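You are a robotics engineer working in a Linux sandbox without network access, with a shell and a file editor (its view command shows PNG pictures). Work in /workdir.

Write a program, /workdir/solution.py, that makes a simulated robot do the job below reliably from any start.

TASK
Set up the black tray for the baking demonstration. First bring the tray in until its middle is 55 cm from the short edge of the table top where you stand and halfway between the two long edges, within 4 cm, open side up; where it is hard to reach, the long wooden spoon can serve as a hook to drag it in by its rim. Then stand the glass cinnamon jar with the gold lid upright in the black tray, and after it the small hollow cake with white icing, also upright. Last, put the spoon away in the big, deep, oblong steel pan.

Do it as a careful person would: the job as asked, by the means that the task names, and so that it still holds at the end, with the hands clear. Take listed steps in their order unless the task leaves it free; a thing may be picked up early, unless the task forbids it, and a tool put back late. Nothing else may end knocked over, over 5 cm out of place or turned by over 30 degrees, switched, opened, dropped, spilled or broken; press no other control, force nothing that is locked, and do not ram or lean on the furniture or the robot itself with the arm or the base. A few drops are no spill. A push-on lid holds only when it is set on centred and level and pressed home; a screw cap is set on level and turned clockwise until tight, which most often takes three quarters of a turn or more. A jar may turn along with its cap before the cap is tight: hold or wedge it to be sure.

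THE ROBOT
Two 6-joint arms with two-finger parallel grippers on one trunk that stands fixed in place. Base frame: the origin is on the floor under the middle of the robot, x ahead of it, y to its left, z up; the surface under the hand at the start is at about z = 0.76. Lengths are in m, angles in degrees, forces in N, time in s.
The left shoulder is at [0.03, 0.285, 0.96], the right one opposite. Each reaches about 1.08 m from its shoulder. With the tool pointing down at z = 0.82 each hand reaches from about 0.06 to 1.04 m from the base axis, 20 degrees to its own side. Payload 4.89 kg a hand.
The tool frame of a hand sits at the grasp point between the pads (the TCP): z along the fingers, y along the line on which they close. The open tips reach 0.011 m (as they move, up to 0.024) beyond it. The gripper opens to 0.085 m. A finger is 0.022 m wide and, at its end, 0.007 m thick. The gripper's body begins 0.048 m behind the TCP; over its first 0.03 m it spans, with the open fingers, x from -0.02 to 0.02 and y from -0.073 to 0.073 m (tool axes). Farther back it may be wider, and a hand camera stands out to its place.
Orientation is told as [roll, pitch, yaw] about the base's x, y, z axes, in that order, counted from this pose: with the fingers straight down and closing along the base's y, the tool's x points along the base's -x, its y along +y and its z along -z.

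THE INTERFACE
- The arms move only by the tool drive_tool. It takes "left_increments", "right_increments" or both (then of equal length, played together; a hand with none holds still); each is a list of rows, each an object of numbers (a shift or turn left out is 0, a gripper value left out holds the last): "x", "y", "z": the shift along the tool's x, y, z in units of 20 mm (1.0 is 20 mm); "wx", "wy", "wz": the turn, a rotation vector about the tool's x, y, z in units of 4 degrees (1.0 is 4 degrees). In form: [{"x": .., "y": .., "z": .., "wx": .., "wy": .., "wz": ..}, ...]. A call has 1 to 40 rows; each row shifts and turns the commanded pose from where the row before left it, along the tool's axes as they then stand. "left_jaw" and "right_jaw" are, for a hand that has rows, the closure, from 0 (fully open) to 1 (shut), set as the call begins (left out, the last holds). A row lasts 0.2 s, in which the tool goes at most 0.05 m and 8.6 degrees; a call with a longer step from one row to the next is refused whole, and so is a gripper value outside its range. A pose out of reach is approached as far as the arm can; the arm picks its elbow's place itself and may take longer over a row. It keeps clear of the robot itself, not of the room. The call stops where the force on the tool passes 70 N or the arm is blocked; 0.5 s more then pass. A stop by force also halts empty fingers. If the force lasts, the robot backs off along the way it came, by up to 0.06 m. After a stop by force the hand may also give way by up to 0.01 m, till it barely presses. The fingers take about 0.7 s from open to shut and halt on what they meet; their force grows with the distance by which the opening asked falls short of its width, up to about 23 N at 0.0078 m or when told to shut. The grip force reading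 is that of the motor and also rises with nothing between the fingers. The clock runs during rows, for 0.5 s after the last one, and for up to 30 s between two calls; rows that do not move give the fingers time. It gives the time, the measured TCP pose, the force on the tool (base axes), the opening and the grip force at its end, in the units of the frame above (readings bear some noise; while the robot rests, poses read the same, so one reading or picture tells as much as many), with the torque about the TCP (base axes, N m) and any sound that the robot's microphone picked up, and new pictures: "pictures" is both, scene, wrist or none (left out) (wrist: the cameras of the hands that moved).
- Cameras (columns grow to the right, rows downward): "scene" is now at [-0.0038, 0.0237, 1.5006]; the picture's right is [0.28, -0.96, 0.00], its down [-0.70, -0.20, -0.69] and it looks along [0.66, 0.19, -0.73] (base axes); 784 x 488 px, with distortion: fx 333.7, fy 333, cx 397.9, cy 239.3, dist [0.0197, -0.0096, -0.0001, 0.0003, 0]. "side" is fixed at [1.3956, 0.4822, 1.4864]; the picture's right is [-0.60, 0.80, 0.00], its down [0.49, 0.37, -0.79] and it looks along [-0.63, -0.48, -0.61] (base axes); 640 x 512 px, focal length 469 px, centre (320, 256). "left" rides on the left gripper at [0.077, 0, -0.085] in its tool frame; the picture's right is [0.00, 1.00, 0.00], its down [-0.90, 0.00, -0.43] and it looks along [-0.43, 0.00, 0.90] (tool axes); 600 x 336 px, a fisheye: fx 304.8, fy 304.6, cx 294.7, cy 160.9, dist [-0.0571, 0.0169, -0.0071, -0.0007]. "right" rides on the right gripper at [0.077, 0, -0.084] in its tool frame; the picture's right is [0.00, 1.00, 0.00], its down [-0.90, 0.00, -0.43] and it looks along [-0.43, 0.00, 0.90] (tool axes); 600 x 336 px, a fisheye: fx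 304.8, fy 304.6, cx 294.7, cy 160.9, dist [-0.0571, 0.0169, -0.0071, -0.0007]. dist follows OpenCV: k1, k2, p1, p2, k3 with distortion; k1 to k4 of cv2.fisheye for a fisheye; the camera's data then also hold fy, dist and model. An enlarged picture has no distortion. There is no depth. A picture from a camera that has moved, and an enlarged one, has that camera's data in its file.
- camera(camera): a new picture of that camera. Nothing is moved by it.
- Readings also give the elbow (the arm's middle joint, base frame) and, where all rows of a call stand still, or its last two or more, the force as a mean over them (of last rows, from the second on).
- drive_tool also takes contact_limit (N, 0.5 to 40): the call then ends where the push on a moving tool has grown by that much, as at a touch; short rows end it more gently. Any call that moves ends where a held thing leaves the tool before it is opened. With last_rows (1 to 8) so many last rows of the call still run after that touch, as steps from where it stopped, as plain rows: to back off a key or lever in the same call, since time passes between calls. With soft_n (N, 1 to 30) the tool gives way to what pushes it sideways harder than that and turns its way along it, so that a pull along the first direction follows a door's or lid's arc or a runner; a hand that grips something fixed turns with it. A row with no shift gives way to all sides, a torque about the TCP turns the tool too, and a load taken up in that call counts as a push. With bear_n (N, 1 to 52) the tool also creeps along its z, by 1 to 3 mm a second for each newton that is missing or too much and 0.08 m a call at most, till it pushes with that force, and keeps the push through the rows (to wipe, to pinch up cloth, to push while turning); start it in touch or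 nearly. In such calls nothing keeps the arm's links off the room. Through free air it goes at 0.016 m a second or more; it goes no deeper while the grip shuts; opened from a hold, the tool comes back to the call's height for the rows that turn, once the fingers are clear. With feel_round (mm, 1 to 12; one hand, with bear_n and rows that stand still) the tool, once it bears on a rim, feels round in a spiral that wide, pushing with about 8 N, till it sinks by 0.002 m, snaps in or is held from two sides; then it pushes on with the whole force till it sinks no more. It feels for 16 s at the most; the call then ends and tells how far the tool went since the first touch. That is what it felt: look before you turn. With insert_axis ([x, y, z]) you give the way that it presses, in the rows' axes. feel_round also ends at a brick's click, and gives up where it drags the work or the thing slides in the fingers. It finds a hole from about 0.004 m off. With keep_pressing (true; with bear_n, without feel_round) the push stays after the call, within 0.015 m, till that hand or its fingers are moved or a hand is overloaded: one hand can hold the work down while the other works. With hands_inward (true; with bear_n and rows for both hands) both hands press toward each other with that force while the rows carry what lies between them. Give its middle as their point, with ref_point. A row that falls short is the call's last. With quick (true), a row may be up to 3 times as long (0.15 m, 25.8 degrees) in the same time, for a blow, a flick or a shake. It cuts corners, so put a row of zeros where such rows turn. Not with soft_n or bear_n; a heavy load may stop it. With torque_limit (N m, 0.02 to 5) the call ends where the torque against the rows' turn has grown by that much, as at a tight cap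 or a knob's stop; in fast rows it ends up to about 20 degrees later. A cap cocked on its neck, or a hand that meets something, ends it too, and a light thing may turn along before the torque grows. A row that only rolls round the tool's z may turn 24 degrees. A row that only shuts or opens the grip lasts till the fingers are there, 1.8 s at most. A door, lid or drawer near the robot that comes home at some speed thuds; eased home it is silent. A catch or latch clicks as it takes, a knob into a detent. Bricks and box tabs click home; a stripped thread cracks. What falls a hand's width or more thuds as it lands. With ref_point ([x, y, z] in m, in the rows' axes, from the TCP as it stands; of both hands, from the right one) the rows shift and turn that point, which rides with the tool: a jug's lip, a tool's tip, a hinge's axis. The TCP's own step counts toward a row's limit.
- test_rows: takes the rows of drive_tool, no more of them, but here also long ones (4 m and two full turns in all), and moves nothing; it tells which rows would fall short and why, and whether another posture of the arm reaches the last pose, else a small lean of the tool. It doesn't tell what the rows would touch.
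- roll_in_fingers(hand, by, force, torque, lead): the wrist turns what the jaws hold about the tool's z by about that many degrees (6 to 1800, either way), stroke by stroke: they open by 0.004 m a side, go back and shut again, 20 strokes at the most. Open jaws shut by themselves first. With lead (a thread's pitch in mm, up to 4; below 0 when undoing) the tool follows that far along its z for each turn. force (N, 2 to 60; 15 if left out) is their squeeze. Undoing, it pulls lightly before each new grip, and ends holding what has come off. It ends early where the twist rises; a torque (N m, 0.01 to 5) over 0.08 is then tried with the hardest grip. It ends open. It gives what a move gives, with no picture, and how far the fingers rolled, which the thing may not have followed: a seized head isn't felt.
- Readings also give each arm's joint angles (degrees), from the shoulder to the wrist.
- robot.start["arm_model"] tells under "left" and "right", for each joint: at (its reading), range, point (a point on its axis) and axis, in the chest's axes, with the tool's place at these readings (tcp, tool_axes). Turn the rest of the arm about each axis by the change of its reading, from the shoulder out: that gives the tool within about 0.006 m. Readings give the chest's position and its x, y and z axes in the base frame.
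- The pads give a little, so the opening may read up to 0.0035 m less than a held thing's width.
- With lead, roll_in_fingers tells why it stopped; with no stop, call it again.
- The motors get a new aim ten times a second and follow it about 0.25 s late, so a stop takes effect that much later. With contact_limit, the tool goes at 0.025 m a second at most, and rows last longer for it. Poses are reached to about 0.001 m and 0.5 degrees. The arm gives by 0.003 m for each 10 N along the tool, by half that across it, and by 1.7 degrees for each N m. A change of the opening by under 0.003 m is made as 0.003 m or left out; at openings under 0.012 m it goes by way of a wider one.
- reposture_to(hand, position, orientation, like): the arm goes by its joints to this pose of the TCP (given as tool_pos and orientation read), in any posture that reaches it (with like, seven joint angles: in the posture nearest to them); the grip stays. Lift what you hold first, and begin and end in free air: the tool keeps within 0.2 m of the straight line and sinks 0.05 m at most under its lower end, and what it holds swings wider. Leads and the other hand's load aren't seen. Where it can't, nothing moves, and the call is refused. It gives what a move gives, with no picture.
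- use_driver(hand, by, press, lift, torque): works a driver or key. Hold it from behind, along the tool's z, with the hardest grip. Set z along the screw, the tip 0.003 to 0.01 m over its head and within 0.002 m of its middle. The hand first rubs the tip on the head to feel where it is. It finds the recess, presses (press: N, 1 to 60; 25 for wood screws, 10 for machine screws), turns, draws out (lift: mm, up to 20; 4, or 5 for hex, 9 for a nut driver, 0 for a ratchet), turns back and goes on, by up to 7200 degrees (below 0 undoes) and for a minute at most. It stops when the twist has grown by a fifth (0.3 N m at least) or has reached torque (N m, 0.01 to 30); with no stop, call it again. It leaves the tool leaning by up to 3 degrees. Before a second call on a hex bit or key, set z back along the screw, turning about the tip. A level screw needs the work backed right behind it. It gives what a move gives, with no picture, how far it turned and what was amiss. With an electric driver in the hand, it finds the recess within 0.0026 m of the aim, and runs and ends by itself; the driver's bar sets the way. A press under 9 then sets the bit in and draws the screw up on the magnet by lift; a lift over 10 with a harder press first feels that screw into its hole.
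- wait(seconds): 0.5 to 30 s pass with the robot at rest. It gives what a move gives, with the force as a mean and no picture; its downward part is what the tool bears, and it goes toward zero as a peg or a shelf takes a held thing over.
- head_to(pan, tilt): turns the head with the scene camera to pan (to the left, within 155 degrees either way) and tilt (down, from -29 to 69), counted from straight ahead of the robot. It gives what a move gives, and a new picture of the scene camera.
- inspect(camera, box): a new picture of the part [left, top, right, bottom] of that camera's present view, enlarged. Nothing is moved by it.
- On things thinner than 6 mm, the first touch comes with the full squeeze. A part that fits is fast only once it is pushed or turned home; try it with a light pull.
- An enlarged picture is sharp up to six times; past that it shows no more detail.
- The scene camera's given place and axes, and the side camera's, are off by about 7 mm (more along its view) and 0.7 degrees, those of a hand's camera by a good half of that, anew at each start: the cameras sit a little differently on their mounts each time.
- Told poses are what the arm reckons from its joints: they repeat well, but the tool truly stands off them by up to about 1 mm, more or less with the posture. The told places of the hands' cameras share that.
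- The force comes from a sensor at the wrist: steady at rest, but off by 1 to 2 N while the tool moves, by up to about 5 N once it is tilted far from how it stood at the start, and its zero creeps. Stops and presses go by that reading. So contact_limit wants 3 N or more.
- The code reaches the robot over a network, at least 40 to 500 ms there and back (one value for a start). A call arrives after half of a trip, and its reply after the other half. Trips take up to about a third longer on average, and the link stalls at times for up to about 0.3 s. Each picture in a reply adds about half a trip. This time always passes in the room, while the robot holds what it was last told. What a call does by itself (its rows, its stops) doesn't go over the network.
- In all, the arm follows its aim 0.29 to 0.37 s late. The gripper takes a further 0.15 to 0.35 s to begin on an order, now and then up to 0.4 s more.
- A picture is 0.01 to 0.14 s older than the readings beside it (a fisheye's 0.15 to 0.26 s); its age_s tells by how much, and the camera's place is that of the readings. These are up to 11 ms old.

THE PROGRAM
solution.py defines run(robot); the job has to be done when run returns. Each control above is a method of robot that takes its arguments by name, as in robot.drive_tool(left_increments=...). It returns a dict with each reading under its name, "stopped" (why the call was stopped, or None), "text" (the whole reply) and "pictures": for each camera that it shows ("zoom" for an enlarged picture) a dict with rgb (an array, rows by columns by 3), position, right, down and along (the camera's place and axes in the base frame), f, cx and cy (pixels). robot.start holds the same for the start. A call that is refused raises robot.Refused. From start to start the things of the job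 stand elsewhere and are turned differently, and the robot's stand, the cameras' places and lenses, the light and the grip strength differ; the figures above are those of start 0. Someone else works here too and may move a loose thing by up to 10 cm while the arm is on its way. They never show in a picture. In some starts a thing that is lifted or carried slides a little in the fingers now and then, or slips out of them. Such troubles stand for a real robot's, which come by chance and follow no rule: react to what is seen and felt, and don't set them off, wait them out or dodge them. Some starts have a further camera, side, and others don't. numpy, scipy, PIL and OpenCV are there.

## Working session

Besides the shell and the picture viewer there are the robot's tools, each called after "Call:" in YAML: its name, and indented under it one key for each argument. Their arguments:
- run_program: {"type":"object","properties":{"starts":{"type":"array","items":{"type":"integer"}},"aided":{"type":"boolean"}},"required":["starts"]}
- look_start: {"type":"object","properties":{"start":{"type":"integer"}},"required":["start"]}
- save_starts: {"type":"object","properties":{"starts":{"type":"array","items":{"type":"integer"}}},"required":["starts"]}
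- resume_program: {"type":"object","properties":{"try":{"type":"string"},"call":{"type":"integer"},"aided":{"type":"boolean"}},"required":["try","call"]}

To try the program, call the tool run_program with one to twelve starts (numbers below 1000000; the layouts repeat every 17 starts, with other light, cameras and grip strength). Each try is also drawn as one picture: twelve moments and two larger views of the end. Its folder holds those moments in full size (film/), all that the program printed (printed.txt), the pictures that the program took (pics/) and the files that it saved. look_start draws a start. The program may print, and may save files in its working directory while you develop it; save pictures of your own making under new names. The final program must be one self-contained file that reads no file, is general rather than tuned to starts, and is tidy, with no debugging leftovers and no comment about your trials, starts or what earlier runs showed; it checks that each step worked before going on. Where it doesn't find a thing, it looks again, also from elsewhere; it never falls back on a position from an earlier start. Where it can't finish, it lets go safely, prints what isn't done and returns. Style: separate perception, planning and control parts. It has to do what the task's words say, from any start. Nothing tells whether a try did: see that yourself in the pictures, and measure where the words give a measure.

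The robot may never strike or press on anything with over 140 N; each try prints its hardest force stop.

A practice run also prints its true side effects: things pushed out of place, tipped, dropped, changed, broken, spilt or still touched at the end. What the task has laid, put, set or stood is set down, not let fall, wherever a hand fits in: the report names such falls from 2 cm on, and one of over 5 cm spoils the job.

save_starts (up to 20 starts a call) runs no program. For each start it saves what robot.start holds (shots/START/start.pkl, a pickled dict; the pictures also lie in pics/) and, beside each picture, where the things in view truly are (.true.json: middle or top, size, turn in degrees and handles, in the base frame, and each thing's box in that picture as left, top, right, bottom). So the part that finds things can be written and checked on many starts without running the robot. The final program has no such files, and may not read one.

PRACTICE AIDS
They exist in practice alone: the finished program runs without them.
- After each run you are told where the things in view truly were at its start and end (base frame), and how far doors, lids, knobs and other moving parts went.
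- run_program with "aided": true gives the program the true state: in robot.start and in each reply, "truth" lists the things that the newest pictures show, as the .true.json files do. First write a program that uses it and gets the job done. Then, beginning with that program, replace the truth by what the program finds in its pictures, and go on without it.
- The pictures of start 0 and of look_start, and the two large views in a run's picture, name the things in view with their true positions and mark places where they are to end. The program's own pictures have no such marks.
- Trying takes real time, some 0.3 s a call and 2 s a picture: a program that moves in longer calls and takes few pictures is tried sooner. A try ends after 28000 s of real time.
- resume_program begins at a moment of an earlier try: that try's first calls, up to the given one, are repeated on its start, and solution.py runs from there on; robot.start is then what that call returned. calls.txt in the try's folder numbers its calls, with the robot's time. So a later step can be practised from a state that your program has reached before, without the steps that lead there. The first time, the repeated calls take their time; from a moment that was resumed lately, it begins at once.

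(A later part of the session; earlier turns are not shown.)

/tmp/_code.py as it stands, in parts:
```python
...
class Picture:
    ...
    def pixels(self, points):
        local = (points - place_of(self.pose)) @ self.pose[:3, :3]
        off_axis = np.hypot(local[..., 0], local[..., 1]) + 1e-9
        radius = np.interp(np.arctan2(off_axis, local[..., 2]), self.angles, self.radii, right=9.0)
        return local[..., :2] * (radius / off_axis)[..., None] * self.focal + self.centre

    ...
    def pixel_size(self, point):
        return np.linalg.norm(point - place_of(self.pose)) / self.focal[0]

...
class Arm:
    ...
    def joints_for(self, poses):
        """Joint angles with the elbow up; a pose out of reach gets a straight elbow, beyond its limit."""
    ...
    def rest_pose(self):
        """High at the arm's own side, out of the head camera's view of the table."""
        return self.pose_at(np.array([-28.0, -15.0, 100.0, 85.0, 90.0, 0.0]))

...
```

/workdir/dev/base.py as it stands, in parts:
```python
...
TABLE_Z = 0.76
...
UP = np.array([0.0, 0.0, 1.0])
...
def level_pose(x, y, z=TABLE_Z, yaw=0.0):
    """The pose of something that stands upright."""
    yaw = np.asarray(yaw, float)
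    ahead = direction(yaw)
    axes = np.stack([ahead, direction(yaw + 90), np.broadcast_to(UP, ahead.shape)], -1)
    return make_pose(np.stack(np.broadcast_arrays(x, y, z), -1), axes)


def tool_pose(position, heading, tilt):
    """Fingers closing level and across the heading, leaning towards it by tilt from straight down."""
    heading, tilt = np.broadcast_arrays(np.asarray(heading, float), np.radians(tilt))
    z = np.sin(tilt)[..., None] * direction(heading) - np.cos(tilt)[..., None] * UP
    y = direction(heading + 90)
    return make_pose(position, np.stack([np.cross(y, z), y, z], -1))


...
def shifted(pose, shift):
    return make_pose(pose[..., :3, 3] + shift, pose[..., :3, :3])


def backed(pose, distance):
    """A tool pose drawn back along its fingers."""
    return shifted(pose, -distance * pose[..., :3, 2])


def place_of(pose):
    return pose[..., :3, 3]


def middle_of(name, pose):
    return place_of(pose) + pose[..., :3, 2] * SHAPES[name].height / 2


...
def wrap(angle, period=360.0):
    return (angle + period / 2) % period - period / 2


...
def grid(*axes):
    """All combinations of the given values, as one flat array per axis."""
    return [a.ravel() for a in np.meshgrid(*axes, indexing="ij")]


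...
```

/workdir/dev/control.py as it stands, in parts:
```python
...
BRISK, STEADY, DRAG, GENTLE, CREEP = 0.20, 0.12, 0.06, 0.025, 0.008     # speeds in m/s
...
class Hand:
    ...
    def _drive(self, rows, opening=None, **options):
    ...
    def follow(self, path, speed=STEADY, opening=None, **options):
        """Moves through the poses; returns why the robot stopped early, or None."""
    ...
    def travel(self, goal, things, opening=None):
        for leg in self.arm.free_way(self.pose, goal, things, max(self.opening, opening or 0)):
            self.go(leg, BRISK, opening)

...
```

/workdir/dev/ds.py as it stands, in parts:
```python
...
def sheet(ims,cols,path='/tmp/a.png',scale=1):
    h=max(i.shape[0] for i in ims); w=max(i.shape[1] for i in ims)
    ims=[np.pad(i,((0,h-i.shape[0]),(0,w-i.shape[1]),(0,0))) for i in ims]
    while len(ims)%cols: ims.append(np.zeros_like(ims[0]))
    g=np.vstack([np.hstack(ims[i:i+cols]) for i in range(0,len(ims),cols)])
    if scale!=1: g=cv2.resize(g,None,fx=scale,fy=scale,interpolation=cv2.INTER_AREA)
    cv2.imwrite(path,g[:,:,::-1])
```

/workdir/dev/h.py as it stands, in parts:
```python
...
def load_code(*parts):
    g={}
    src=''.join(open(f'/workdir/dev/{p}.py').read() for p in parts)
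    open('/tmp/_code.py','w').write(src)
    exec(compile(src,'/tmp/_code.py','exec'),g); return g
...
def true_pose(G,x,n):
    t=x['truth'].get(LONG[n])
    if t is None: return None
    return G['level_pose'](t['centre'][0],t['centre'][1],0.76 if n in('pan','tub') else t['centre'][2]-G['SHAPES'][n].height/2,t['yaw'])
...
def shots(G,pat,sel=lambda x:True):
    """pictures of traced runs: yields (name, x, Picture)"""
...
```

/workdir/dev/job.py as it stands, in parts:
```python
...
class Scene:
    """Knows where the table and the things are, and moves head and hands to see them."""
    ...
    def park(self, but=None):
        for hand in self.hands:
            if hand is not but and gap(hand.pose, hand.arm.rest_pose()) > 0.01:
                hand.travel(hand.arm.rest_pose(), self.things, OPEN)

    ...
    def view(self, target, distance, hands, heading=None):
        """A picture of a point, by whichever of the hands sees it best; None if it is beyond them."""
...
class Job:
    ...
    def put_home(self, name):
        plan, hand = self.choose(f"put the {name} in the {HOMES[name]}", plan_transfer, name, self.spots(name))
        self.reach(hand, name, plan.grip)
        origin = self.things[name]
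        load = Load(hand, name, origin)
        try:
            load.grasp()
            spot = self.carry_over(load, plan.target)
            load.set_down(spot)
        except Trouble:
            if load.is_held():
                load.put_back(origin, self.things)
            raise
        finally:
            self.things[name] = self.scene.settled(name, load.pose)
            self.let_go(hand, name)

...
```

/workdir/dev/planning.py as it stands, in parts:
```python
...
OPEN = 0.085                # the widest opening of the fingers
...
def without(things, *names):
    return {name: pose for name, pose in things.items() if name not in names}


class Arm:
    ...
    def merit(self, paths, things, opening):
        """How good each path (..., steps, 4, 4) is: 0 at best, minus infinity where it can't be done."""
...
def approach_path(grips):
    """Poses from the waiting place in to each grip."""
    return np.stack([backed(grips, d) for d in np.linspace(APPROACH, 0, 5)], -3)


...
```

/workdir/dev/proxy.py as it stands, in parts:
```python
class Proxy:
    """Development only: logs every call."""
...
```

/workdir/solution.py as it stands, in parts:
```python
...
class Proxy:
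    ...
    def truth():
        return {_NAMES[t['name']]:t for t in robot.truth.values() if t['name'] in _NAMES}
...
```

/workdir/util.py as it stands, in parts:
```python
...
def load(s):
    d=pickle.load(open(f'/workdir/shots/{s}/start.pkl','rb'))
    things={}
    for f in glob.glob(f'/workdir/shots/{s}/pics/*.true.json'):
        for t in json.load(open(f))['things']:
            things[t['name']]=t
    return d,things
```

```bash
cd /workdir; cat > dev/e5.py <<'E'

# ---- experiment: cake grips ----
import pickle, json
exec(open('/workdir/dev/e5cfg.py').read()) if False else None
CFG
def run(robot):
    robot=Proxy(robot); sc=Scene(robot); hand=sc.hands[1]; out=[]
    rng=np.random.default_rng(int(abs(robot.start['right_tool_pos'][0])*1e5))
    def cake():
        t=robot.truth['mini iced cake']; return level_pose(t['centre'][0],t['centre'][1],TABLE_Z,t['yaw']),t
    N={'black tray':'tray','sealed cinnamon jar':'jar','mini iced cake':'cake','wooden spoon':'spoon','deep steel pan':'pan'}
    for k,n in N.items():
        t=robot.truth[k]; sc.things[n]=level_pose(t['centre'][0],t['centre'][1],TABLE_Z,t['yaw'])
    home=cake()[0]
    sc.park(); sc.view(middle_of('cake',home),0.28,[hand])
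    for cyc in range(CYCLES):
        si=cyc%len(STRATS); depth,seq=STRATS[si]
        pose,t=cake(); sc.things['cake']=pose
        if t['tilt']>10: print('tipped'); break
        H,T=grid(np.arange(-180,180,7.5),TILTS)
        grips=tool_pose(place_of(pose)+(0.085-depth)*UP,H,T)
        m=hand.arm.merit(approach_path(grips),without(sc.things,'cake'),OPEN)
        ok=np.where(m>max(m.max()-1.0,-50))[0]
        if not len(ok): print('no grip'); break
        g=grips[rng.choice(ok)]
        hand.travel(backed(g,0.07),sc.things,OPEN); hand.follow(g,0.06)
        rec=dict(s=si,tilt=round(float(np.degrees(np.arccos(min(1,-g[2,2]))))),rel=round(float(wrap(np.degrees(np.arctan2(g[1,1],g[0,1]))-t['yaw']))),seq=[])
        def note(st): rec['seq'].append((hand.opening,hand.squeeze,bool(st and 'left the tool' in st)))
        for o in seq: note(hand._drive([{}],o/1000))
        note(hand._drive([{}]*2)); p0=hand.pose
        note(hand.follow(shifted(p0,0.008*UP),0.03)); rec['z']=cake()[1]['centre'][2]
        note(hand._drive([{}]*5))
        note(hand.follow(shifted(p0,np.append((place_of(home)-place_of(cake()[0]))[:2],0)),0.03))
        hand._drive([{}]*3,OPEN); hand.follow(backed(hand.pose,0.07),0.1,OPEN)
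        out.append(rec)
    json.dump(out,open('out.json','w'))
E
cat > mk5.sh <<'E'
#!/bin/bash
cd /workdir/dev; (cat base.py perception.py planning.py control.py job.py proxy.py; python - "$1" <<'P'
import sys
s=open('/workdir/dev/e5.py').read().replace("exec(open('/workdir/dev/e5cfg.py').read()) if False else None\n","").replace("CFG\n",sys.argv[1]+"\n"); print(s)
P
) > ../solution.py
E
chmod +x mk5.sh; ./mk5.sh "CYCLES=24; TILTS=[0,-15,-28,-40,15,28,40]; STRATS=[(0.028,[64,57,53.5,50]),(0.028,[64,50]),(0.015,[64,58,54.5,51]),(0.015,[64,51])]"; tail -42 solution.py | head -8
cat > /tmp/r5.py <<'E'
import json,glob,sys,collections
A=collections.defaultdict(list)
for f in sorted(glob.glob(f'/workdir/runs/{sys.argv[1]}_*/out.json')):
    for i,r in enumerate(json.load(open(f))): A[r['s']].append((f.split('start')[1].split('/')[0],i,r))
for s in sorted(A):
    bad=[x for x in A[s] if any(q[2] for q in x[2]['seq'])]; hi=[x for x in A[s] if max(q[1] for q in x[2]['seq'])>6.5]
    import numpy as np
    fin=[x[2]['seq'][-2][1] for x in A[s]]
    print('strategy',s,'n',len(A[s]),'left',len(bad),'high',len(hi),'hold force',np.percentile(fin,[0,10,50,90,100]))
    if len(sys.argv)>2:
        for st,i,r in (A[s] if sys.argv[2]=='all' else [x for x in A[s] if x in bad or x in hi]): print('  ',st,i,'tilt',r['tilt'],'rel',r['rel'],'z',r['z'],' '.join(f"{1000*w:.1f}/{g}{'!' if b else ''}" for w,g,b in r['seq']))
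E
```

```text
            if side: txt+=f" p={rep[side+'_tool_pos']} w={rep[side+'_gripper_width']} g={rep[side+'_grasp_force']} F={rep[side+'_force']}"
            if rep.get('stopped'): txt+=' STOP '+rep['stopped'][:90]
            extra=[l for l in rep['text'].split('\n') if not l.startswith(('left','right','t:','chest','head','stopped')) and name=='drive_tool']
            print(txt.replace("_increments","").replace("'",""),*extra,file=s.f,flush=True)
            return rep
        return call

# ---- experiment: cake grips ----
```

Call:
run_program:
  starts: [68,69,64,70]
  aided: true

```text
start 68: the program ran to its end; ended at 598 s after 289 calls; force stops 0; side effects: none; picture: runs/014_start68/film.png
truly, at the start (base frame, m): black tray middle [1.016, -0.014, 0.791], turned -156.0 degrees; skirted table top top [1.145, 0.0, 0.76], turned 180.0 degrees; sealed cinnamon jar middle [0.705, -0.294, 0.808], turned -38.0 degrees; mini iced cake middle [0.93, -0.294, 0.802], turned -152.0 degrees; wooden spoon middle [0.578, 0.15, 0.768], turned -90.0 degrees; deep steel pan middle [0.4, -0.13, 0.814], turned -90.0 degrees; lidded tub lid middle [0.485, 0.25, 0.824], turned -175.0 degrees; lidded tub middle [0.485, 0.25, 0.793], turned -175.0 degrees
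truly, at the end (base frame, m): black tray middle [1.016, -0.014, 0.791], turned -156.0 degrees; skirted table top top [1.145, 0.0, 0.76], turned 180.0 degrees; sealed cinnamon jar middle [0.705, -0.294, 0.808], turned -38.0 degrees; mini iced cake middle [0.931, -0.294, 0.803], turned -150.0 degrees; wooden spoon middle [0.578, 0.15, 0.768], turned -90.0 degrees; deep steel pan middle [0.4, -0.13, 0.814], turned -90.0 degrees; baking mat middle [1.05, -0.02, 0.761], its own corners [[1.386, 0.241, 0.761], [0.697, 0.218, 0.761], [0.714, -0.282, 0.761], [1.403, -0.258, 0.761]], 100% lying open; lidded tub lid middle [0.485, 0.25, 0.824], turned -175.0 degrees; lidded tub middle [0.485, 0.25, 0.793], turned -175.0 degrees

start 69: the program ran to its end; ended at 490 s after 274 calls; force stops 0; side effects: none; picture: runs/014_start69/film.png
truly, at the start (base frame, m): black tray middle [1.029, 0.128, 0.791], turned -4.0 degrees; skirted table top top [1.145, 0.1, 0.76], turned 180.0 degrees; sealed cinnamon jar middle [0.658, -0.14, 0.807], turned -50.0 degrees; mini iced cake middle [1.065, -0.177, 0.802], turned -143.0 degrees; wooden spoon middle [0.578, 0.25, 0.768], turned -90.0 degrees; deep steel pan middle [0.4, -0.03, 0.814], turned -90.0 degrees; lidded tub lid middle [0.485, 0.35, 0.824], turned -175.0 degrees; lidded tub middle [0.485, 0.35, 0.793], turned -175.0 degrees; steel tray middle [0.4, -0.03, 0.78], turned -90.0 degrees
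truly, at the end (base frame, m): black tray middle [1.029, 0.128, 0.791], turned -4.0 degrees; skirted table top top [1.145, 0.1, 0.76], turned 180.0 degrees; sealed cinnamon jar middle [0.658, -0.14, 0.807], turned -50.0 degrees; mini iced cake middle [1.064, -0.178, 0.804], turned -153.0 degrees; wooden spoon middle [0.578, 0.25, 0.768], turned -90.0 degrees; deep steel pan middle [0.4, -0.03, 0.814], turned -90.0 degrees; baking mat middle [1.05, 0.08, 0.761], its own corners [[1.386, 0.341, 0.761], [0.697, 0.318, 0.761], [0.714, -0.182, 0.761], [1.403, -0.158, 0.761]], 100% lying open; lidded tub lid middle [0.485, 0.35, 0.824], turned -175.0 degrees; lidded tub middle [0.485, 0.35, 0.793], turned -175.0 degrees

start 64: the program ran to its end; ended at 540 s after 279 calls; force stops 0; side effects: mini c broken; picture: runs/014_start64/film.png
truly, at the start (base frame, m): black tray middle [0.871, 0.178, 0.791], turned -86.0 degrees; skirted table top top [1.145, 0.1, 0.76], turned -180.0 degrees; sealed cinnamon jar middle [0.624, -0.126, 0.807], turned 169.0 degrees; mini iced cake middle [0.832, -0.193, 0.802], turned 155.0 degrees; wooden spoon middle [0.578, 0.25, 0.768], turned -90.0 degrees; deep steel pan middle [0.4, -0.03, 0.814], turned -90.0 degrees; lidded tub lid middle [0.485, 0.35, 0.824], turned -175.0 degrees; lidded tub middle [0.485, 0.35, 0.793], turned -175.0 degrees; steel tray middle [0.4, -0.03, 0.78], turned -90.0 degrees
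truly, at the end (base frame, m): black tray middle [0.871, 0.178, 0.791], turned -86.0 degrees; skirted table top top [1.145, 0.1, 0.76], turned -180.0 degrees; sealed cinnamon jar middle [0.624, -0.126, 0.807], turned 169.0 degrees; mini iced cake middle [0.831, -0.193, 0.803], turned 167.0 degrees; wooden spoon middle [0.578, 0.25, 0.768], turned -90.0 degrees; deep steel pan middle [0.4, -0.03, 0.814], turned -90.0 degrees; lidded tub lid middle [0.485, 0.35, 0.824], turned -175.0 degrees; baking mat middle [1.05, 0.08, 0.761], its own corners [[1.386, 0.342, 0.761], [0.696, 0.317, 0.761], [0.718, -0.182, 0.761], [1.403, -0.158, 0.761]], 100% lying open; lidded tub middle [0.485, 0.35, 0.793], turned -175.0 degrees

start 70: the program ran to its end; ended at 551 s after 285 calls; force stops 0; side effects: mini c broken; picture: runs/014_start70/film.png
truly, at the start (base frame, m): black tray middle [0.95, 0.09, 0.791], turned 179.0 degrees; skirted table top top [1.145, 0.0, 0.76], turned 180.0 degrees; sealed cinnamon jar middle [0.702, -0.248, 0.808], turned -179.0 degrees; mini iced cake middle [0.97, -0.23, 0.802], turned -180.0 degrees; wooden spoon middle [0.578, 0.15, 0.768], turned -90.0 degrees; deep steel pan middle [0.4, -0.13, 0.814], turned -90.0 degrees; lidded tub lid middle [0.485, 0.25, 0.824], turned -175.0 degrees; steel tray middle [0.4, -0.13, 0.78], turned -90.0 degrees; lidded tub middle [0.485, 0.25, 0.793], turned -175.0 degrees
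truly, at the end (base frame, m): black tray middle [0.95, 0.09, 0.791], turned 179.0 degrees; skirted table top top [1.145, 0.0, 0.76], turned 180.0 degrees; sealed cinnamon jar middle [0.702, -0.248, 0.808], turned -179.0 degrees; mini iced cake middle [0.97, -0.23, 0.804], turned 176.0 degrees; wooden spoon middle [0.578, 0.15, 0.768], turned -90.0 degrees; deep steel pan middle [0.4, -0.13, 0.814], turned -90.0 degrees; baking mat middle [1.05, -0.02, 0.761], its own corners [[1.386, 0.241, 0.761], [0.697, 0.217, 0.761], [0.714, -0.282, 0.761], [1.403, -0.258, 0.761]], 100% lying open; lidded tub lid middle [0.485, 0.25, 0.824], turned -175.0 degrees; lidded tub middle [0.485, 0.25, 0.793], turned -175.0 degrees
```

```bash
cd /workdir; python /tmp/r5.py 014 all
```

```text
strategy 0 n 24 left 10 high 2 hold force [0.9  1.25 2.55 3.85 4.6 ]
   64 0 tilt 28 rel 32 z 0.81 64.1/0.1 56.3/1.2 53.1/2.6 50.5/5.2 50.5/5.4 50.5/4.9 50.5/4.6 50.5/5.1
   64 4 tilt 15 rel -22 z 0.811 64.4/0.0 57.7/0.4 57.1/1.8! 48.4/4.5 48.4/4.2 48.4/4.6 48.4/4.5 48.4/4.2
   64 8 tilt 28 rel 146 z 0.811 64.4/0.3 56.3/2.1 53.1/2.7 50.5/1.6! 50.5/1.8 50.5/1.6 50.5/1.8 50.5/1.9
   64 12 tilt 0 rel -162 z 0.812 64.1/0.0 57.1/0.0 54.5/0.2 52.8/7.0! 49.6/2.0 49.6/1.1 49.6/1.8 49.6/1.2
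   64 16 tilt 28 rel 108 z 0.811 64.4/0.1 57.1/0.1 53.6/1.3 48.7/3.3 48.7/3.4 48.4/2.7 48.4/3.5 48.4/3.2
   64 20 tilt 0 rel -138 z 0.811 64.4/0.1 57.1/0.0 53.6/0.5 48.7/3.5 48.7/2.8 48.7/3.0 48.7/2.9 48.7/3.0
   68 0 tilt 28 rel 24 z 0.81 64.4/0.1 57.7/0.4 54.0/1.2 50.7/4.3 50.7/3.4 50.7/3.2! 50.7/3.0 50.7/3.8
   68 4 tilt 40 rel -68 z 0.812 64.4/0.1 57.7/0.8 54.0/1.7 51.2/3.2 51.2/3.7 51.2/3.9 51.2/4.0 51.2/4.3
   68 8 tilt 0 rel 14 z 0.811 64.1/0.0 57.1/1.2 53.5/1.5 50.4/3.0 50.4/3.3 50.4/2.2 50.4/3.3 50.4/2.6
   68 12 tilt 15 rel 158 z 0.811 64.1/0.0 57.1/0.6 53.5/1.4 50.4/3.0 50.4/3.4 50.4/3.1 50.4/3.3 50.4/2.8
   68 16 tilt 15 rel 158 z 0.81 64.1/0.0 57.1/0.5 53.5/1.8 51.2/2.4 51.2/2.5 51.2/2.7 51.2/2.3 51.2/3.1
   68 20 tilt 15 rel 13 z 0.811 64.4/0.1 57.7/0.6 54.0/1.8 50.7/2.8 50.7/3.7 50.7/3.3 50.7/2.8 50.7/2.9
   69 0 tilt 40 rel 38 z 0.809 63.9/0.0 57.7/0.5 54.9/0.7! 51.2/2.9! 51.2/2.7! 51.2/2.1 51.2/2.3 51.2/2.3
   69 4 tilt 40 rel -104 z 0.811 64.5/0.1 57.7/0.2 53.6/1.7 50.8/2.8 50.8/2.8 50.8/2.4 50.8/2.5 50.8/2.3
   69 8 tilt 40 rel -81 z 0.812 63.9/0.0 57.7/0.1 53.6/2.0 50.8/2.7 50.8/2.4 50.8/3.0 50.8/2.6 50.8/2.6
   69 12 tilt 40 rel -109 z 0.811 63.9/0.1 57.3/0.7 53.9/1.9 52.7/7.4! 53.3/6.6! 51.2/1.9 51.2/2.4 51.2/2.0
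   69 16 tilt 40 rel 76 z 0.811 63.9/0.0 57.3/0.8 53.9/0.5 51.2/2.8 51.2/2.4 51.2/1.9 51.2/2.2 51.2/2.0
   69 20 tilt 40 rel -133 z 0.812 64.5/0.1 57.3/0.0 53.9/1.2 50.8/1.7 50.8/1.8 50.8/1.5 50.8/1.6 50.8/1.4
   70 0 tilt 28 rel -135 z 0.809 64.4/0.1 57.6/0.8 53.2/2.3 50.3/4.7 50.3/4.4 50.0/3.4 50.0/2.9 50.0/2.6
   70 4 tilt 40 rel 42 z 0.812 64.4/0.0 57.2/0.1 53.6/0.1 51.1/1.9! 50.7/1.3 50.7/1.1 50.7/1.6 50.7/1.2
   70 8 tilt 40 rel 168 z 0.812 64.4/0.0 57.2/0.1 53.6/1.2 50.7/2.3! 50.3/0.8 50.3/1.9 50.3/0.9 50.3/0.9
   70 12 tilt 28 rel -16 z 0.812 64.4/0.2 57.2/0.1 53.6/0.6 50.7/0.9! 50.7/1.2 50.7/0.4 50.7/1.1 50.7/0.7
   70 16 tilt 28 rel 139 z 0.811 64.0/0.1 57.2/0.3 52.4/1.7 50.0/2.6 50.0/3.1 50.0/2.2 50.0/2.6 50.0/2.9
   70 20 tilt 15 rel -11 z 0.812 64.0/0.1 57.2/0.0 54.3/0.8 51.1/5.4! 50.3/1.4 50.3/2.0 50.3/1.1 50.3/1.8
strategy 1 n 24 left 6 high 2 hold force [1.   1.63 2.3  3.67 4.7 ]
   64 1 tilt 28 rel 48 z 0.811 64.1/0.1 51.3/9.6! 51.3/2.8! 50.8/2.0 50.8/2.4 50.8/1.8
   64 5 tilt 40 rel -86 z 0.811 64.1/0.0 48.7/3.5 48.7/3.1 48.7/3.3 48.7/3.5 48.7/3.4
   64 9 tilt 15 rel -49 z 0.811 64.4/0.1 49.3/2.2 49.3/2.0 49.3/1.2 49.3/1.9 49.3/1.3
   64 13 tilt 15 rel -26 z 0.811 64.4/0.1 50.8/0.7! 51.3/1.2 50.8/1.3 50.8/1.2 50.8/1.1
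   64 17 tilt 40 rel 70 z 0.811 64.4/0.0 49.3/2.7 49.3/3.2 49.3/2.9 49.3/3.4 49.3/2.8
   64 21 tilt 28 rel 28 z 0.811 64.4/0.1 48.1/3.7 48.1/3.4 48.1/3.2 48.1/3.6 48.1/3.5
   68 1 tilt 40 rel 128 z 0.811 64.4/0.1 50.7/2.3 51.2/2.6 50.7/2.1 51.2/2.3 51.2/2.8
   68 5 tilt 40 rel -158 z 0.81 64.4/0.1 51.2/3.3 51.2/2.8 51.2/2.5 51.2/2.3 51.2/2.6
   68 9 tilt 15 rel 77 z 0.811 64.1/0.0 51.2/3.5 51.2/4.2 51.2/3.5 51.2/3.3 51.2/3.4
   68 13 tilt 15 rel -126 z 0.811 64.4/0.0 50.7/2.4 50.7/2.4 50.7/2.1 50.7/2.3 50.7/2.2
   68 17 tilt 40 rel 144 z 0.811 64.1/0.0 51.2/4.1 51.2/3.6 51.2/3.1 51.2/3.8 51.2/4.0
   68 21 tilt 40 rel 1 z 0.811 64.4/0.2 51.5/3.4 51.5/3.7 51.5/4.0 51.5/3.7 51.5/3.3
   69 1 tilt 40 rel 82 z 0.812 63.9/0.0 51.2/3.3 51.2/2.3 51.2/2.8 51.2/2.3 51.2/2.4
   69 5 tilt 40 rel 100 z 0.812 64.5/0.1 52.1/3.4 51.5/2.2 51.5/1.7 51.5/2.4 51.5/2.6
   69 9 tilt 40 rel 98 z 0.812 64.5/0.1 51.5/2.6 51.5/2.6 51.5/2.2 51.5/2.8 51.5/2.6
   69 13 tilt 40 rel -99 z 0.812 63.9/0.0 51.2/3.0 50.8/1.4 50.8/1.6 50.8/1.8 50.8/2.2!
   69 17 tilt 40 rel -94 z 0.812 64.5/0.0 51.2/1.1 51.2/1.3 51.2/1.6 51.2/1.7 51.2/1.7
   69 21 tilt 40 rel -108 z 0.811 64.5/0.0 51.2/2.2 51.2/2.6 50.8/2.9 50.8/1.9 50.8/2.0
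   70 1 tilt 15 rel 67 z 0.812 64.4/0.2 50.3/5.1 50.3/4.6 50.3/3.6 50.3/4.7 50.3/4.4
   70 5 tilt 28 rel -142 z 0.812 64.4/0.1 51.1/1.3! 50.7/0.9 50.7/1.5 50.7/1.0 50.7/0.7
   70 9 tilt 15 rel -30 z 0.81 64.4/0.1 50.7/2.7 50.7/2.6 50.3/2.4 50.3/2.0 50.7/2.7
   70 13 tilt 28 rel -76 z 0.812 64.4/0.2 50.7/2.8! 50.3/2.5 50.3/2.3 50.3/2.1 50.3/2.5
   70 17 tilt 15 rel 130 z 0.812 64.0/0.2 50.3/2.2 50.3/2.6 50.3/1.8 50.3/1.6 50.3/2.0
   70 21 tilt 15 rel 132 z 0.814 64.4/0.0 52.4/7.0! 49.6/2.6 49.6/2.2 49.6/2.2 49.6/2.1
strategy 2 n 24 left 12 high 0 hold force [0.3  0.9  1.65 3.12 3.5 ]
   64 2 tilt 15 rel -84 z 0.811 64.1/0.0 58.0/1.1 52.8/2.0 52.5/0.0! 51.9/1.1 51.9/1.2 51.9/0.5 51.9/0.8
   64 6 tilt 28 rel -116 z 0.811 64.4/0.1 58.3/0.2 54.5/0.6 52.8/1.1! 51.6/1.8 51.6/1.7 51.6/1.4 51.6/1.6
   64 10 tilt 28 rel -58 z 0.812 64.1/0.0 58.0/0.1 55.1/0.0 51.6/0.9! 51.6/1.1 51.6/1.0 51.6/0.9 51.9/0.9
   64 14 tilt 28 rel -152 z 0.811 64.1/0.1 58.0/0.1 53.6/1.3 51.6/1.7! 51.6/1.1 51.6/1.5 51.6/0.9 51.6/0.9
   64 18 tilt 15 rel -112 z 0.811 64.4/0.1 58.3/0.0 54.5/0.9 51.6/2.0! 51.3/1.3 51.3/1.5 51.3/1.4 51.3/1.1
   64 22 tilt 0 rel 132 z 0.812 64.4/0.0 58.3/0.1 54.5/0.6 51.9/0.1! 51.9/0.9 51.9/1.4 51.9/1.7 51.9/0.9
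   68 2 tilt 28 rel 128 z 0.811 64.1/0.1 58.0/0.1 55.7/0.3! 50.7/2.2 51.2/3.1 50.7/2.1 50.7/2.6 50.7/2.3
   68 6 tilt 15 rel 118 z 0.811 64.1/0.1 58.0/1.5 54.3/1.5 51.2/2.6 51.5/3.4 51.5/2.7 51.5/3.3 51.5/3.2
   68 10 tilt 15 rel 138 z 0.811 64.1/0.0 58.5/1.2 54.9/1.1 51.5/3.3 51.5/3.5 51.5/3.1 51.5/3.5 51.5/3.7
   68 14 tilt 15 rel -179 z 0.812 64.4/0.0 58.5/0.6 54.9/1.9 52.1/4.0 52.1/3.7 52.1/3.5 52.1/3.4 52.1/3.1
   68 18 tilt 15 rel -126 z 0.809 64.4/0.1 58.5/0.0 54.9/0.7 51.2/2.3 51.2/2.5 51.2/2.0! 51.2/2.4 51.2/1.8
   68 22 tilt 40 rel -80 z 0.811 64.1/0.0 58.5/0.7 54.9/1.2 51.5/3.2 51.5/4.0 51.5/2.6 51.5/2.7 51.5/3.3
   69 2 tilt 40 rel -81 z 0.811 63.9/0.0 58.3/0.8 55.2/1.2 52.7/2.6! 52.4/1.4 52.1/1.2 52.4/2.0 52.4/2.2
   69 6 tilt 40 rel 84 z 0.812 64.5/0.0 58.3/0.1 54.9/1.1 51.5/1.9 51.5/1.2 51.2/0.9 51.2/1.6 51.2/1.2
   69 10 tilt 40 rel 82 z 0.811 64.5/0.1 58.3/0.1 54.9/1.2 51.5/1.8 51.5/1.7 51.5/1.1 51.5/1.7 51.5/1.5
   69 14 tilt 40 rel 99 z 0.811 64.5/0.0 58.3/0.1 54.9/1.1 52.1/2.6 52.1/2.0 52.1/2.0 52.1/1.5 52.1/1.6
   69 18 tilt 40 rel -130 z 0.811 63.9/0.1 58.0/0.1 52.4/1.1 51.5/1.0! 51.5/0.9 51.5/0.3 51.5/1.2 52.1/2.0
   69 22 tilt 40 rel -87 z 0.811 64.5/0.0 58.3/0.0 54.9/0.7 51.5/1.8 51.5/1.7 51.5/1.4 51.5/1.7 51.5/1.3
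   70 2 tilt 28 rel 58 z 0.812 64.0/0.1 58.0/0.1 54.3/0.8 51.7/1.7! 51.7/1.3 51.7/1.6 51.7/1.1 51.7/1.1
   70 6 tilt 15 rel -58 z 0.812 64.0/0.0 58.0/0.0 53.2/1.0 50.7/2.5 50.7/2.2 50.7/2.3 50.7/2.2 50.7/2.5
   70 10 tilt 40 rel 173 z 0.812 64.4/0.0 58.3/0.0 54.3/1.5 52.1/0.5! 52.1/0.7 52.1/1.3 52.1/1.6 52.1/0.4
   70 14 tilt 28 rel 33 z 0.812 64.4/0.0 58.3/0.1 54.3/0.4 50.0/1.4 50.0/1.3 50.0/1.1 50.0/1.1 50.0/1.1
   70 18 tilt 15 rel -96 z 0.812 64.4/0.0 58.3/0.0 54.3/0.4 50.0/1.5 50.0/2.0 50.0/1.3 50.0/1.7 50.0/1.2
   70 22 tilt 28 rel 52 z 0.811 64.4/0.2 58.3/0.2 54.3/0.1 51.7/0.0 51.7/0.3 51.7/0.4 51.7/0.3 51.7/0.4
strategy 3 n 24 left 2 high 0 hold force [0.5  0.83 2.05 3.3  3.9 ]
   64 3 tilt 15 rel -99 z 0.811 64.4/0.1 49.3/3.0 49.3/3.1 49.3/2.8 49.3/2.6 49.3/2.9
   64 7 tilt 15 rel -58 z 0.811 64.4/0.2 49.6/3.6 49.6/3.1 49.6/3.3 49.6/3.4 49.6/3.0
   64 11 tilt 40 rel 20 z 0.811 64.4/0.1 50.5/1.2 50.5/1.4 49.9/1.4 49.9/0.7 49.9/0.8
   64 15 tilt 0 rel -146 z 0.811 64.4/0.1 50.5/2.5 50.5/2.4 50.5/2.5 50.5/2.2 50.5/1.4
   64 19 tilt 28 rel -175 z 0.811 64.1/0.1 51.9/1.5! 51.6/1.5 51.6/0.8 51.6/1.5 51.6/1.3
   64 23 tilt 0 rel 148 z 0.81 64.1/0.0 51.6/1.3 51.6/1.7 51.3/1.4! 51.3/1.2 51.6/1.1
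   68 3 tilt 28 rel -174 z 0.811 64.1/0.0 52.1/3.6 52.1/3.4 51.5/3.7 51.5/3.9 52.1/3.3
   68 7 tilt 28 rel -144 z 0.811 64.1/0.1 52.1/3.3 52.1/3.2 52.1/2.8 52.1/3.3 52.1/3.5
   68 11 tilt 40 rel -112 z 0.811 64.4/0.1 52.4/3.3 52.4/3.6 52.4/2.9 52.4/3.0 52.4/3.0
   68 15 tilt 40 rel -156 z 0.81 64.4/0.0 52.1/2.4 52.1/2.7 52.1/2.2 52.1/2.4 52.1/2.1
   68 19 tilt 15 rel -156 z 0.811 64.1/0.0 51.5/1.9 51.5/2.5 51.5/2.5 51.5/2.5 51.5/1.8
   68 23 tilt 28 rel -38 z 0.811 64.4/0.1 52.4/3.4 52.4/3.3 52.4/3.4 52.4/3.3 52.4/3.2
   69 3 tilt 40 rel -136 z 0.811 63.9/0.1 52.4/3.1 52.1/1.4 52.1/1.3 52.1/2.0 52.1/2.2
   69 7 tilt 40 rel 102 z 0.811 64.5/0.1 52.7/2.6 52.4/2.2 52.4/2.3 52.4/1.3 52.4/1.9
   69 11 tilt 40 rel -132 z 0.811 64.5/0.2 52.4/1.6 52.1/1.4 52.1/1.5 52.1/0.9 52.1/1.6
   69 15 tilt 40 rel -90 z 0.811 64.5/0.0 52.1/1.9 52.1/1.6 52.1/0.9 52.1/0.8 52.1/0.6
   69 19 tilt 40 rel -126 z 0.811 64.5/0.1 52.4/1.7 52.1/0.6 51.5/0.7 51.5/0.5 51.5/0.6
   69 23 tilt 40 rel -103 z 0.811 64.5/0.1 52.4/1.6 52.4/1.3 52.4/1.5 52.4/1.9 52.4/1.4
   70 3 tilt 15 rel 152 z 0.812 64.4/0.0 51.7/2.9 51.7/2.8 51.7/2.4 51.7/2.3 51.7/2.4
   70 7 tilt 40 rel 140 z 0.812 64.4/0.0 52.1/2.4 52.1/2.7 52.1/3.0 52.1/3.3 52.1/2.4
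   70 11 tilt 15 rel -90 z 0.813 64.4/0.0 49.6/1.3 49.6/1.9 49.6/1.3 49.6/1.6 49.6/1.5
   70 15 tilt 15 rel 121 z 0.812 64.4/0.1 50.0/2.0 50.0/1.4 50.0/1.6 50.0/2.1 50.0/1.8
   70 19 tilt 15 rel -138 z 0.811 64.0/0.0 51.1/1.4 51.1/1.4 51.1/1.0 51.1/1.0 51.1/1.2
   70 23 tilt 28 rel -29 z 0.812 64.4/0.0 50.0/3.2 50.0/1.9 50.0/2.2 50.0/1.5 50.0/2.2
```

```bash
cd /workdir; for d in runs/01[1-3]_*; do echo -n "${d#runs/} "; grep "right_jaw: 1.0\|left_jaw: 1.0" $d/log.txt | sed -E 's/.*\{(left|right).* w=([0-9.]+) g=([-0-9.]+).*/\1:\2,\3/' | head -4| tr '\n' ' '; echo -n " events: "; grep -E "jaw: 0\.(247|329|371|412)" $d/log.txt | grep -c "left the tool"; done
```

```text
011_start43 right:0.004,30.7 left:0.0641,33.4 left:0.0112,33.6  events: 0
011_start44 right:0.004,34.5 right:0.064,37.2 left:0.0116,37.7 left:0.0116,37.5  events: 0
011_start45 left:0.0039,39.1 left:0.0632,40.9 left:0.0113,41.7  events: 0
011_start46 right:0.004,36.7 right:0.064,39.5 left:0.0112,39.6  events: 0
011_start47 left:0.004,21.6 left:0.0636,24.7 left:0.0112,24.7  events: 0
011_start48 right:0.004,24.6 right:0.0634,27.9  events: 0
011_start49 left:0.0039,34.7 left:0.0637,36.4 left:0.0112,36.4  events: 0
011_start50 left:0.0039,36.1 left:0.0633,38.1 left:0.0112,39.0  events: 0
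012_start44 right:0.004,34.7 right:0.0633,37.3 left:0.0112,37.8  events: 0
012_start48 right:0.004,24.7 right:0.0634,27.0 left:0.0112,27.5  events: 0
012_start51 right:0.004,17.7 right:0.064,20.7 left:0.0112,20.8  events: 0
012_start52 left:0.0041,23.3 left:0.0637,25.7 left:0.0637,25.8 left:0.0637,26.0  events: 0
012_start53 left:0.004,26.8 right:0.064,29.7 left:0.0112,30.5  events: 0
012_start54 left:0.004,22.0 left:0.0632,24.7 left:0.0112,24.3  events: 1
012_start55 left:0.0039,39.0 right:0.0637,41.6 left:0.0112,41.8  events: 7
012_start56 right:0.0041,30.2 right:0.064,33.6 right:0.0111,33.6  events: 0
012_start57 left:0.0041,29.6 left:0.0632,32.4 left:0.0113,32.4  events: 0
012_start58 left:0.0039,31.6 left:0.064,34.1 left:0.0112,34.5  events: 0
012_start59 right:0.004,32.4 right:0.0635,35.4 left:0.0112,36.4  events: 0
012_start60 right:0.0038,39.4 left:0.0637,43.0 left:0.0112,42.9  events: 1
013_start52 left:0.0041,22.9 left:0.064,25.5 left:0.0637,26.0 left:0.0111,25.4  events: 3
013_start55 left:0.0039,38.8 left:0.0637,40.6 left:0.0637,41.3 left:0.0112,41.1  events: 2
013_start61 right:0.0039,35.8 right:0.0636,38.5 left:0.0112,38.5  events: 1
013_start62 left:0.0039,36.4 left:0.0636,40.0 left:0.0632,38.8 left:0.0113,39.5  events: 1
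013_start63 right:0.004,18.0 right:0.064,20.7  events: 1
013_start64 left:0.0041,35.4 left:0.0632,37.9 left:0.0113,39.1  events: 1
013_start65 right:0.004,21.7 right:0.0634,25.2 left:0.0112,24.5 left:0.0112,25.2  events: 1
013_start66 left:0.004,22.0 left:0.0631,24.9 left:0.0112,24.4 left:0.0112,24.4  events: 0
013_start67 left:0.0039,21.1 left:0.0636,23.6 left:0.0112,23.7 left:0.0112,24.2  events: 0
013_start68 right:0.0039,41.8 right:0.0641,44.3 left:0.0112,44.3  events: 0
013_start69 left:0.004,18.3 left:0.0639,20.7 left:0.0115,20.6  events: 1
013_start70 left:0.004,40.8 right:0.064,44.9 left:0.0112,45.2  events: 1
```

```bash
cd /workdir; cat > /tmp/c1.py <<'E'
import sys; sys.path.insert(0,'/workdir/dev')
from h import *
G=load_code('base','perception','planning'); globals().update(G)
ims=[]
for run in ['012_start54','012_start57','013_start64']:
  for n,x,P in shots(G,run):
    if x['cam']=='scene': continue
    T=true_pose(G,x,'cake')
    if T is None: continue
    c=middle_of('cake',T); d=c-place_of(P.pose); el=np.degrees(np.arcsin(-d[2]/np.linalg.norm(d))); uv=P.pixels(c[None])[0]
    if 40<uv[0]<560 and 40<uv[1]<296 and (el<50 or 'carry_over' in x['tag']):
        s=0.07/P.pixel_size(c); im=cv2.getRectSubPix(x['pic']['rgb'],(int(2*s),int(2*s)),tuple(uv.astype(float))); im=cv2.resize(im,(300,300),interpolation=cv2.INTER_CUBIC)
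        cv2.putText(im,f'{n} el{el:.0f} d{np.linalg.norm(d):.2f}',(3,15),0,0.45,(0,255,0),1); ims.append((np.linalg.norm(d),im))
ims=[i for _,i in sorted(ims,key=lambda p:p[0])][:12]
sheet(ims,4); print(len(ims))
E
python /tmp/c1.py; cat dev/ds.py
```

```text
12
import pickle,glob,cv2,numpy as np
def runs(pat='0*'):
    for f in sorted(glob.glob(f'/workdir/runs/{pat}/data.pkl')):
        yield f.split('/')[-2],pickle.load(open(f,'rb'))
def sheet(ims,cols,path='/tmp/a.png',scale=1):
    h=max(i.shape[0] for i in ims); w=max(i.shape[1] for i in ims)
    ims=[np.pad(i,((0,h-i.shape[0]),(0,w-i.shape[1]),(0,0))) for i in ims]
    while len(ims)%cols: ims.append(np.zeros_like(ims[0]))
    g=np.vstack([np.hstack(ims[i:i+cols]) for i in range(0,len(ims),cols)])
    if scale!=1: g=cv2.resize(g,None,fx=scale,fy=scale,interpolation=cv2.INTER_AREA)
    cv2.imwrite(path,g[:,:,::-1])
```

View /tmp/a.png

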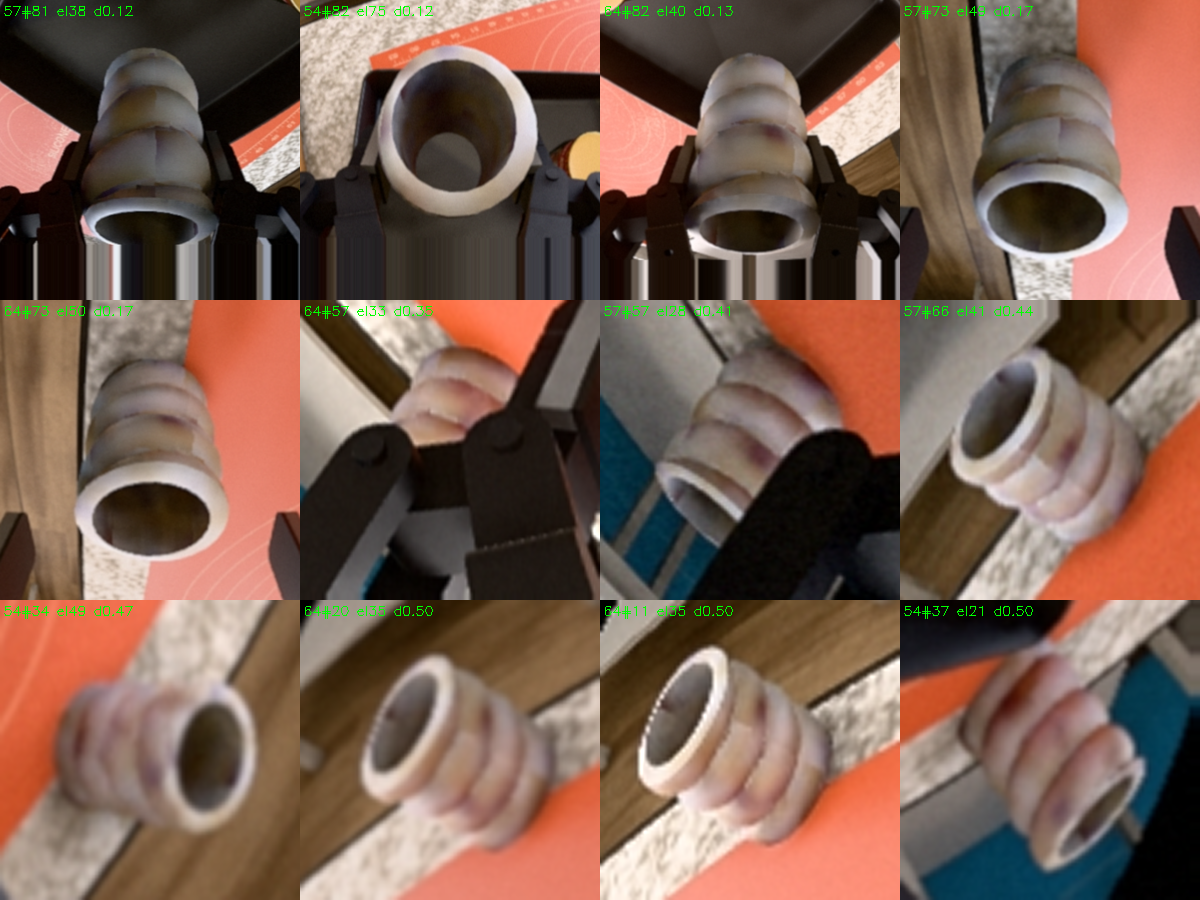

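```bash
cd /workdir; python - <<'E'
import json
for s in range(17):
    for t in json.load(open(f'shots/{s}/pics/000_scene.true.json'))['things']:
        if 'cake' in t['name']: print(s,t['centre'],end=' | ')
E
cat > dev/e5.py <<'E'

# ---- experiment: cake grips ----
import pickle, json
CFG
def run(robot):
    robot=Proxy(robot); sc=Scene(robot); hand=sc.hands[1]; out=[]
    rng=np.random.default_rng(int(abs(robot.start['right_tool_pos'][0])*1e5))
    def cake():
        t=robot.truth['mini iced cake']; return level_pose(t['centre'][0],t['centre'][1],TABLE_Z,t['yaw']),t
    N={'black tray':'tray','sealed cinnamon jar':'jar','mini iced cake':'cake','wooden spoon':'spoon','deep steel pan':'pan'}
    for k,n in N.items():
        t=robot.truth[k]; sc.things[n]=level_pose(t['centre'][0],t['centre'][1],TABLE_Z,t['yaw'])
    home=cake()[0]
    key=min(STRATS,key=lambda k:np.hypot(k[0]-home[0,3],k[1]-home[1,3])); depth,seq,tilts=STRATS[key]
    sc.hands[0].travel(sc.hands[0].arm.rest_pose(),sc.things,OPEN)
    last=None
    for cyc in range(CYCLES):
        pose,t=cake(); sc.things['cake']=pose
        if t['tilt']>10: print('tipped'); break
        H,T=grid(np.arange(-180,180,7.5),tilts)
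        grips=tool_pose(place_of(pose)+(0.085-depth)*UP+np.append(rng.normal(0,0.001,2),0),H,T)
        m=hand.arm.merit(approach_path(grips),without(sc.things,'cake'),OPEN)
        m[m<m.max()-1.0]=-np.inf
        if last is not None:
            dj=np.abs(hand.arm.joints_for(grips)-hand.arm.joints_for(hand.pose)).max(-1); m[dj>30]=-np.inf
        ok=np.where(m>-50)[0]
        if not len(ok): print('no grip'); break
        g=grips[rng.choice(ok)]
        if last is None: hand.travel(backed(g,0.07),sc.things,OPEN); hand.follow(g,0.06)
        else: hand.follow(g,BRISK)
        last=g
        rec=dict(s=str((depth,seq,tilts)),tilt=round(float(np.degrees(np.arccos(min(1,-g[2,2]))))),rel=round(float(wrap(np.degrees(np.arctan2(g[1,1],g[0,1]))-t['yaw']))),seq=[])
        def note(st): rec['seq'].append((hand.opening,hand.squeeze,bool(st and 'left the tool' in st)))
        for o in seq: note(hand._drive([{}],o/1000))
        p0=hand.pose
        note(hand.follow(shifted(p0,0.008*UP),0.05)); rec['z']=cake()[1]['centre'][2]
        note(hand.follow(shifted(p0,np.append((place_of(home)-place_of(cake()[0]))[:2],0)),0.05))
        hand._drive([{}],0.075)
        if hand.opening<0.07: hand._drive([{}],0.075)
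        out.append(rec)
    json.dump(out,open('out.json','w'))
E
sed -i 's/.replace("exec(open.*else None\\n","")//' mk5.sh; cat mk5.sh
```

```text
0 [0.93, -0.294, 0.802] | 1 [1.065, -0.177, 0.802] | 2 [0.97, -0.23, 0.802] | 3 [1.109, -0.181, 0.802] | 4 [0.871, -0.196, 0.803] | 5 [0.924, -0.746, 0.802] | 6 [0.814, -0.194, 0.803] | 7 [1.023, -0.079, 0.802] | 8 [1.015, -0.373, 0.802] | 9 [1.012, -0.146, 0.804] | 10 [1.068, -0.288, 0.802] | 11 [0.898, -0.204, 0.802] | 12 [1.099, -0.351, 0.802] | 13 [0.832, -0.193, 0.802] | 14 [1.025, -0.593, 0.802] | 15 [0.949, -0.245, 0.803] | 16 [0.926, -0.228, 0.802] | #!/bin/bash
cd /workdir/dev; (cat base.py perception.py planning.py control.py job.py proxy.py; python - "$1" <<'P'
import sys
s=open('/workdir/dev/e5.py').read().replace("CFG\n",sys.argv[1]+"\n"); print(s)
P
) > ../solution.py
```

```bash
cd /workdir; ./mk5.sh "CYCLES=20; TL=[0,-15,-28,-40,15,28,40]; STRATS={(0.93,-0.294):(0.028,[62,58.5,55],TL),(0.97,-0.23):(0.028,[62,55],TL),(0.871,-0.196):(0.028,[62,52],TL),(0.814,-0.194):(0.015,[62,55],TL),(0.898,-0.204):(0.036,[62,54],[0,15,-15]),(0.832,-0.193):(0.028,[52],TL)}"; python -c "import ast;ast.parse(open('solution.py').read())"
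```

```text
(no output)
```

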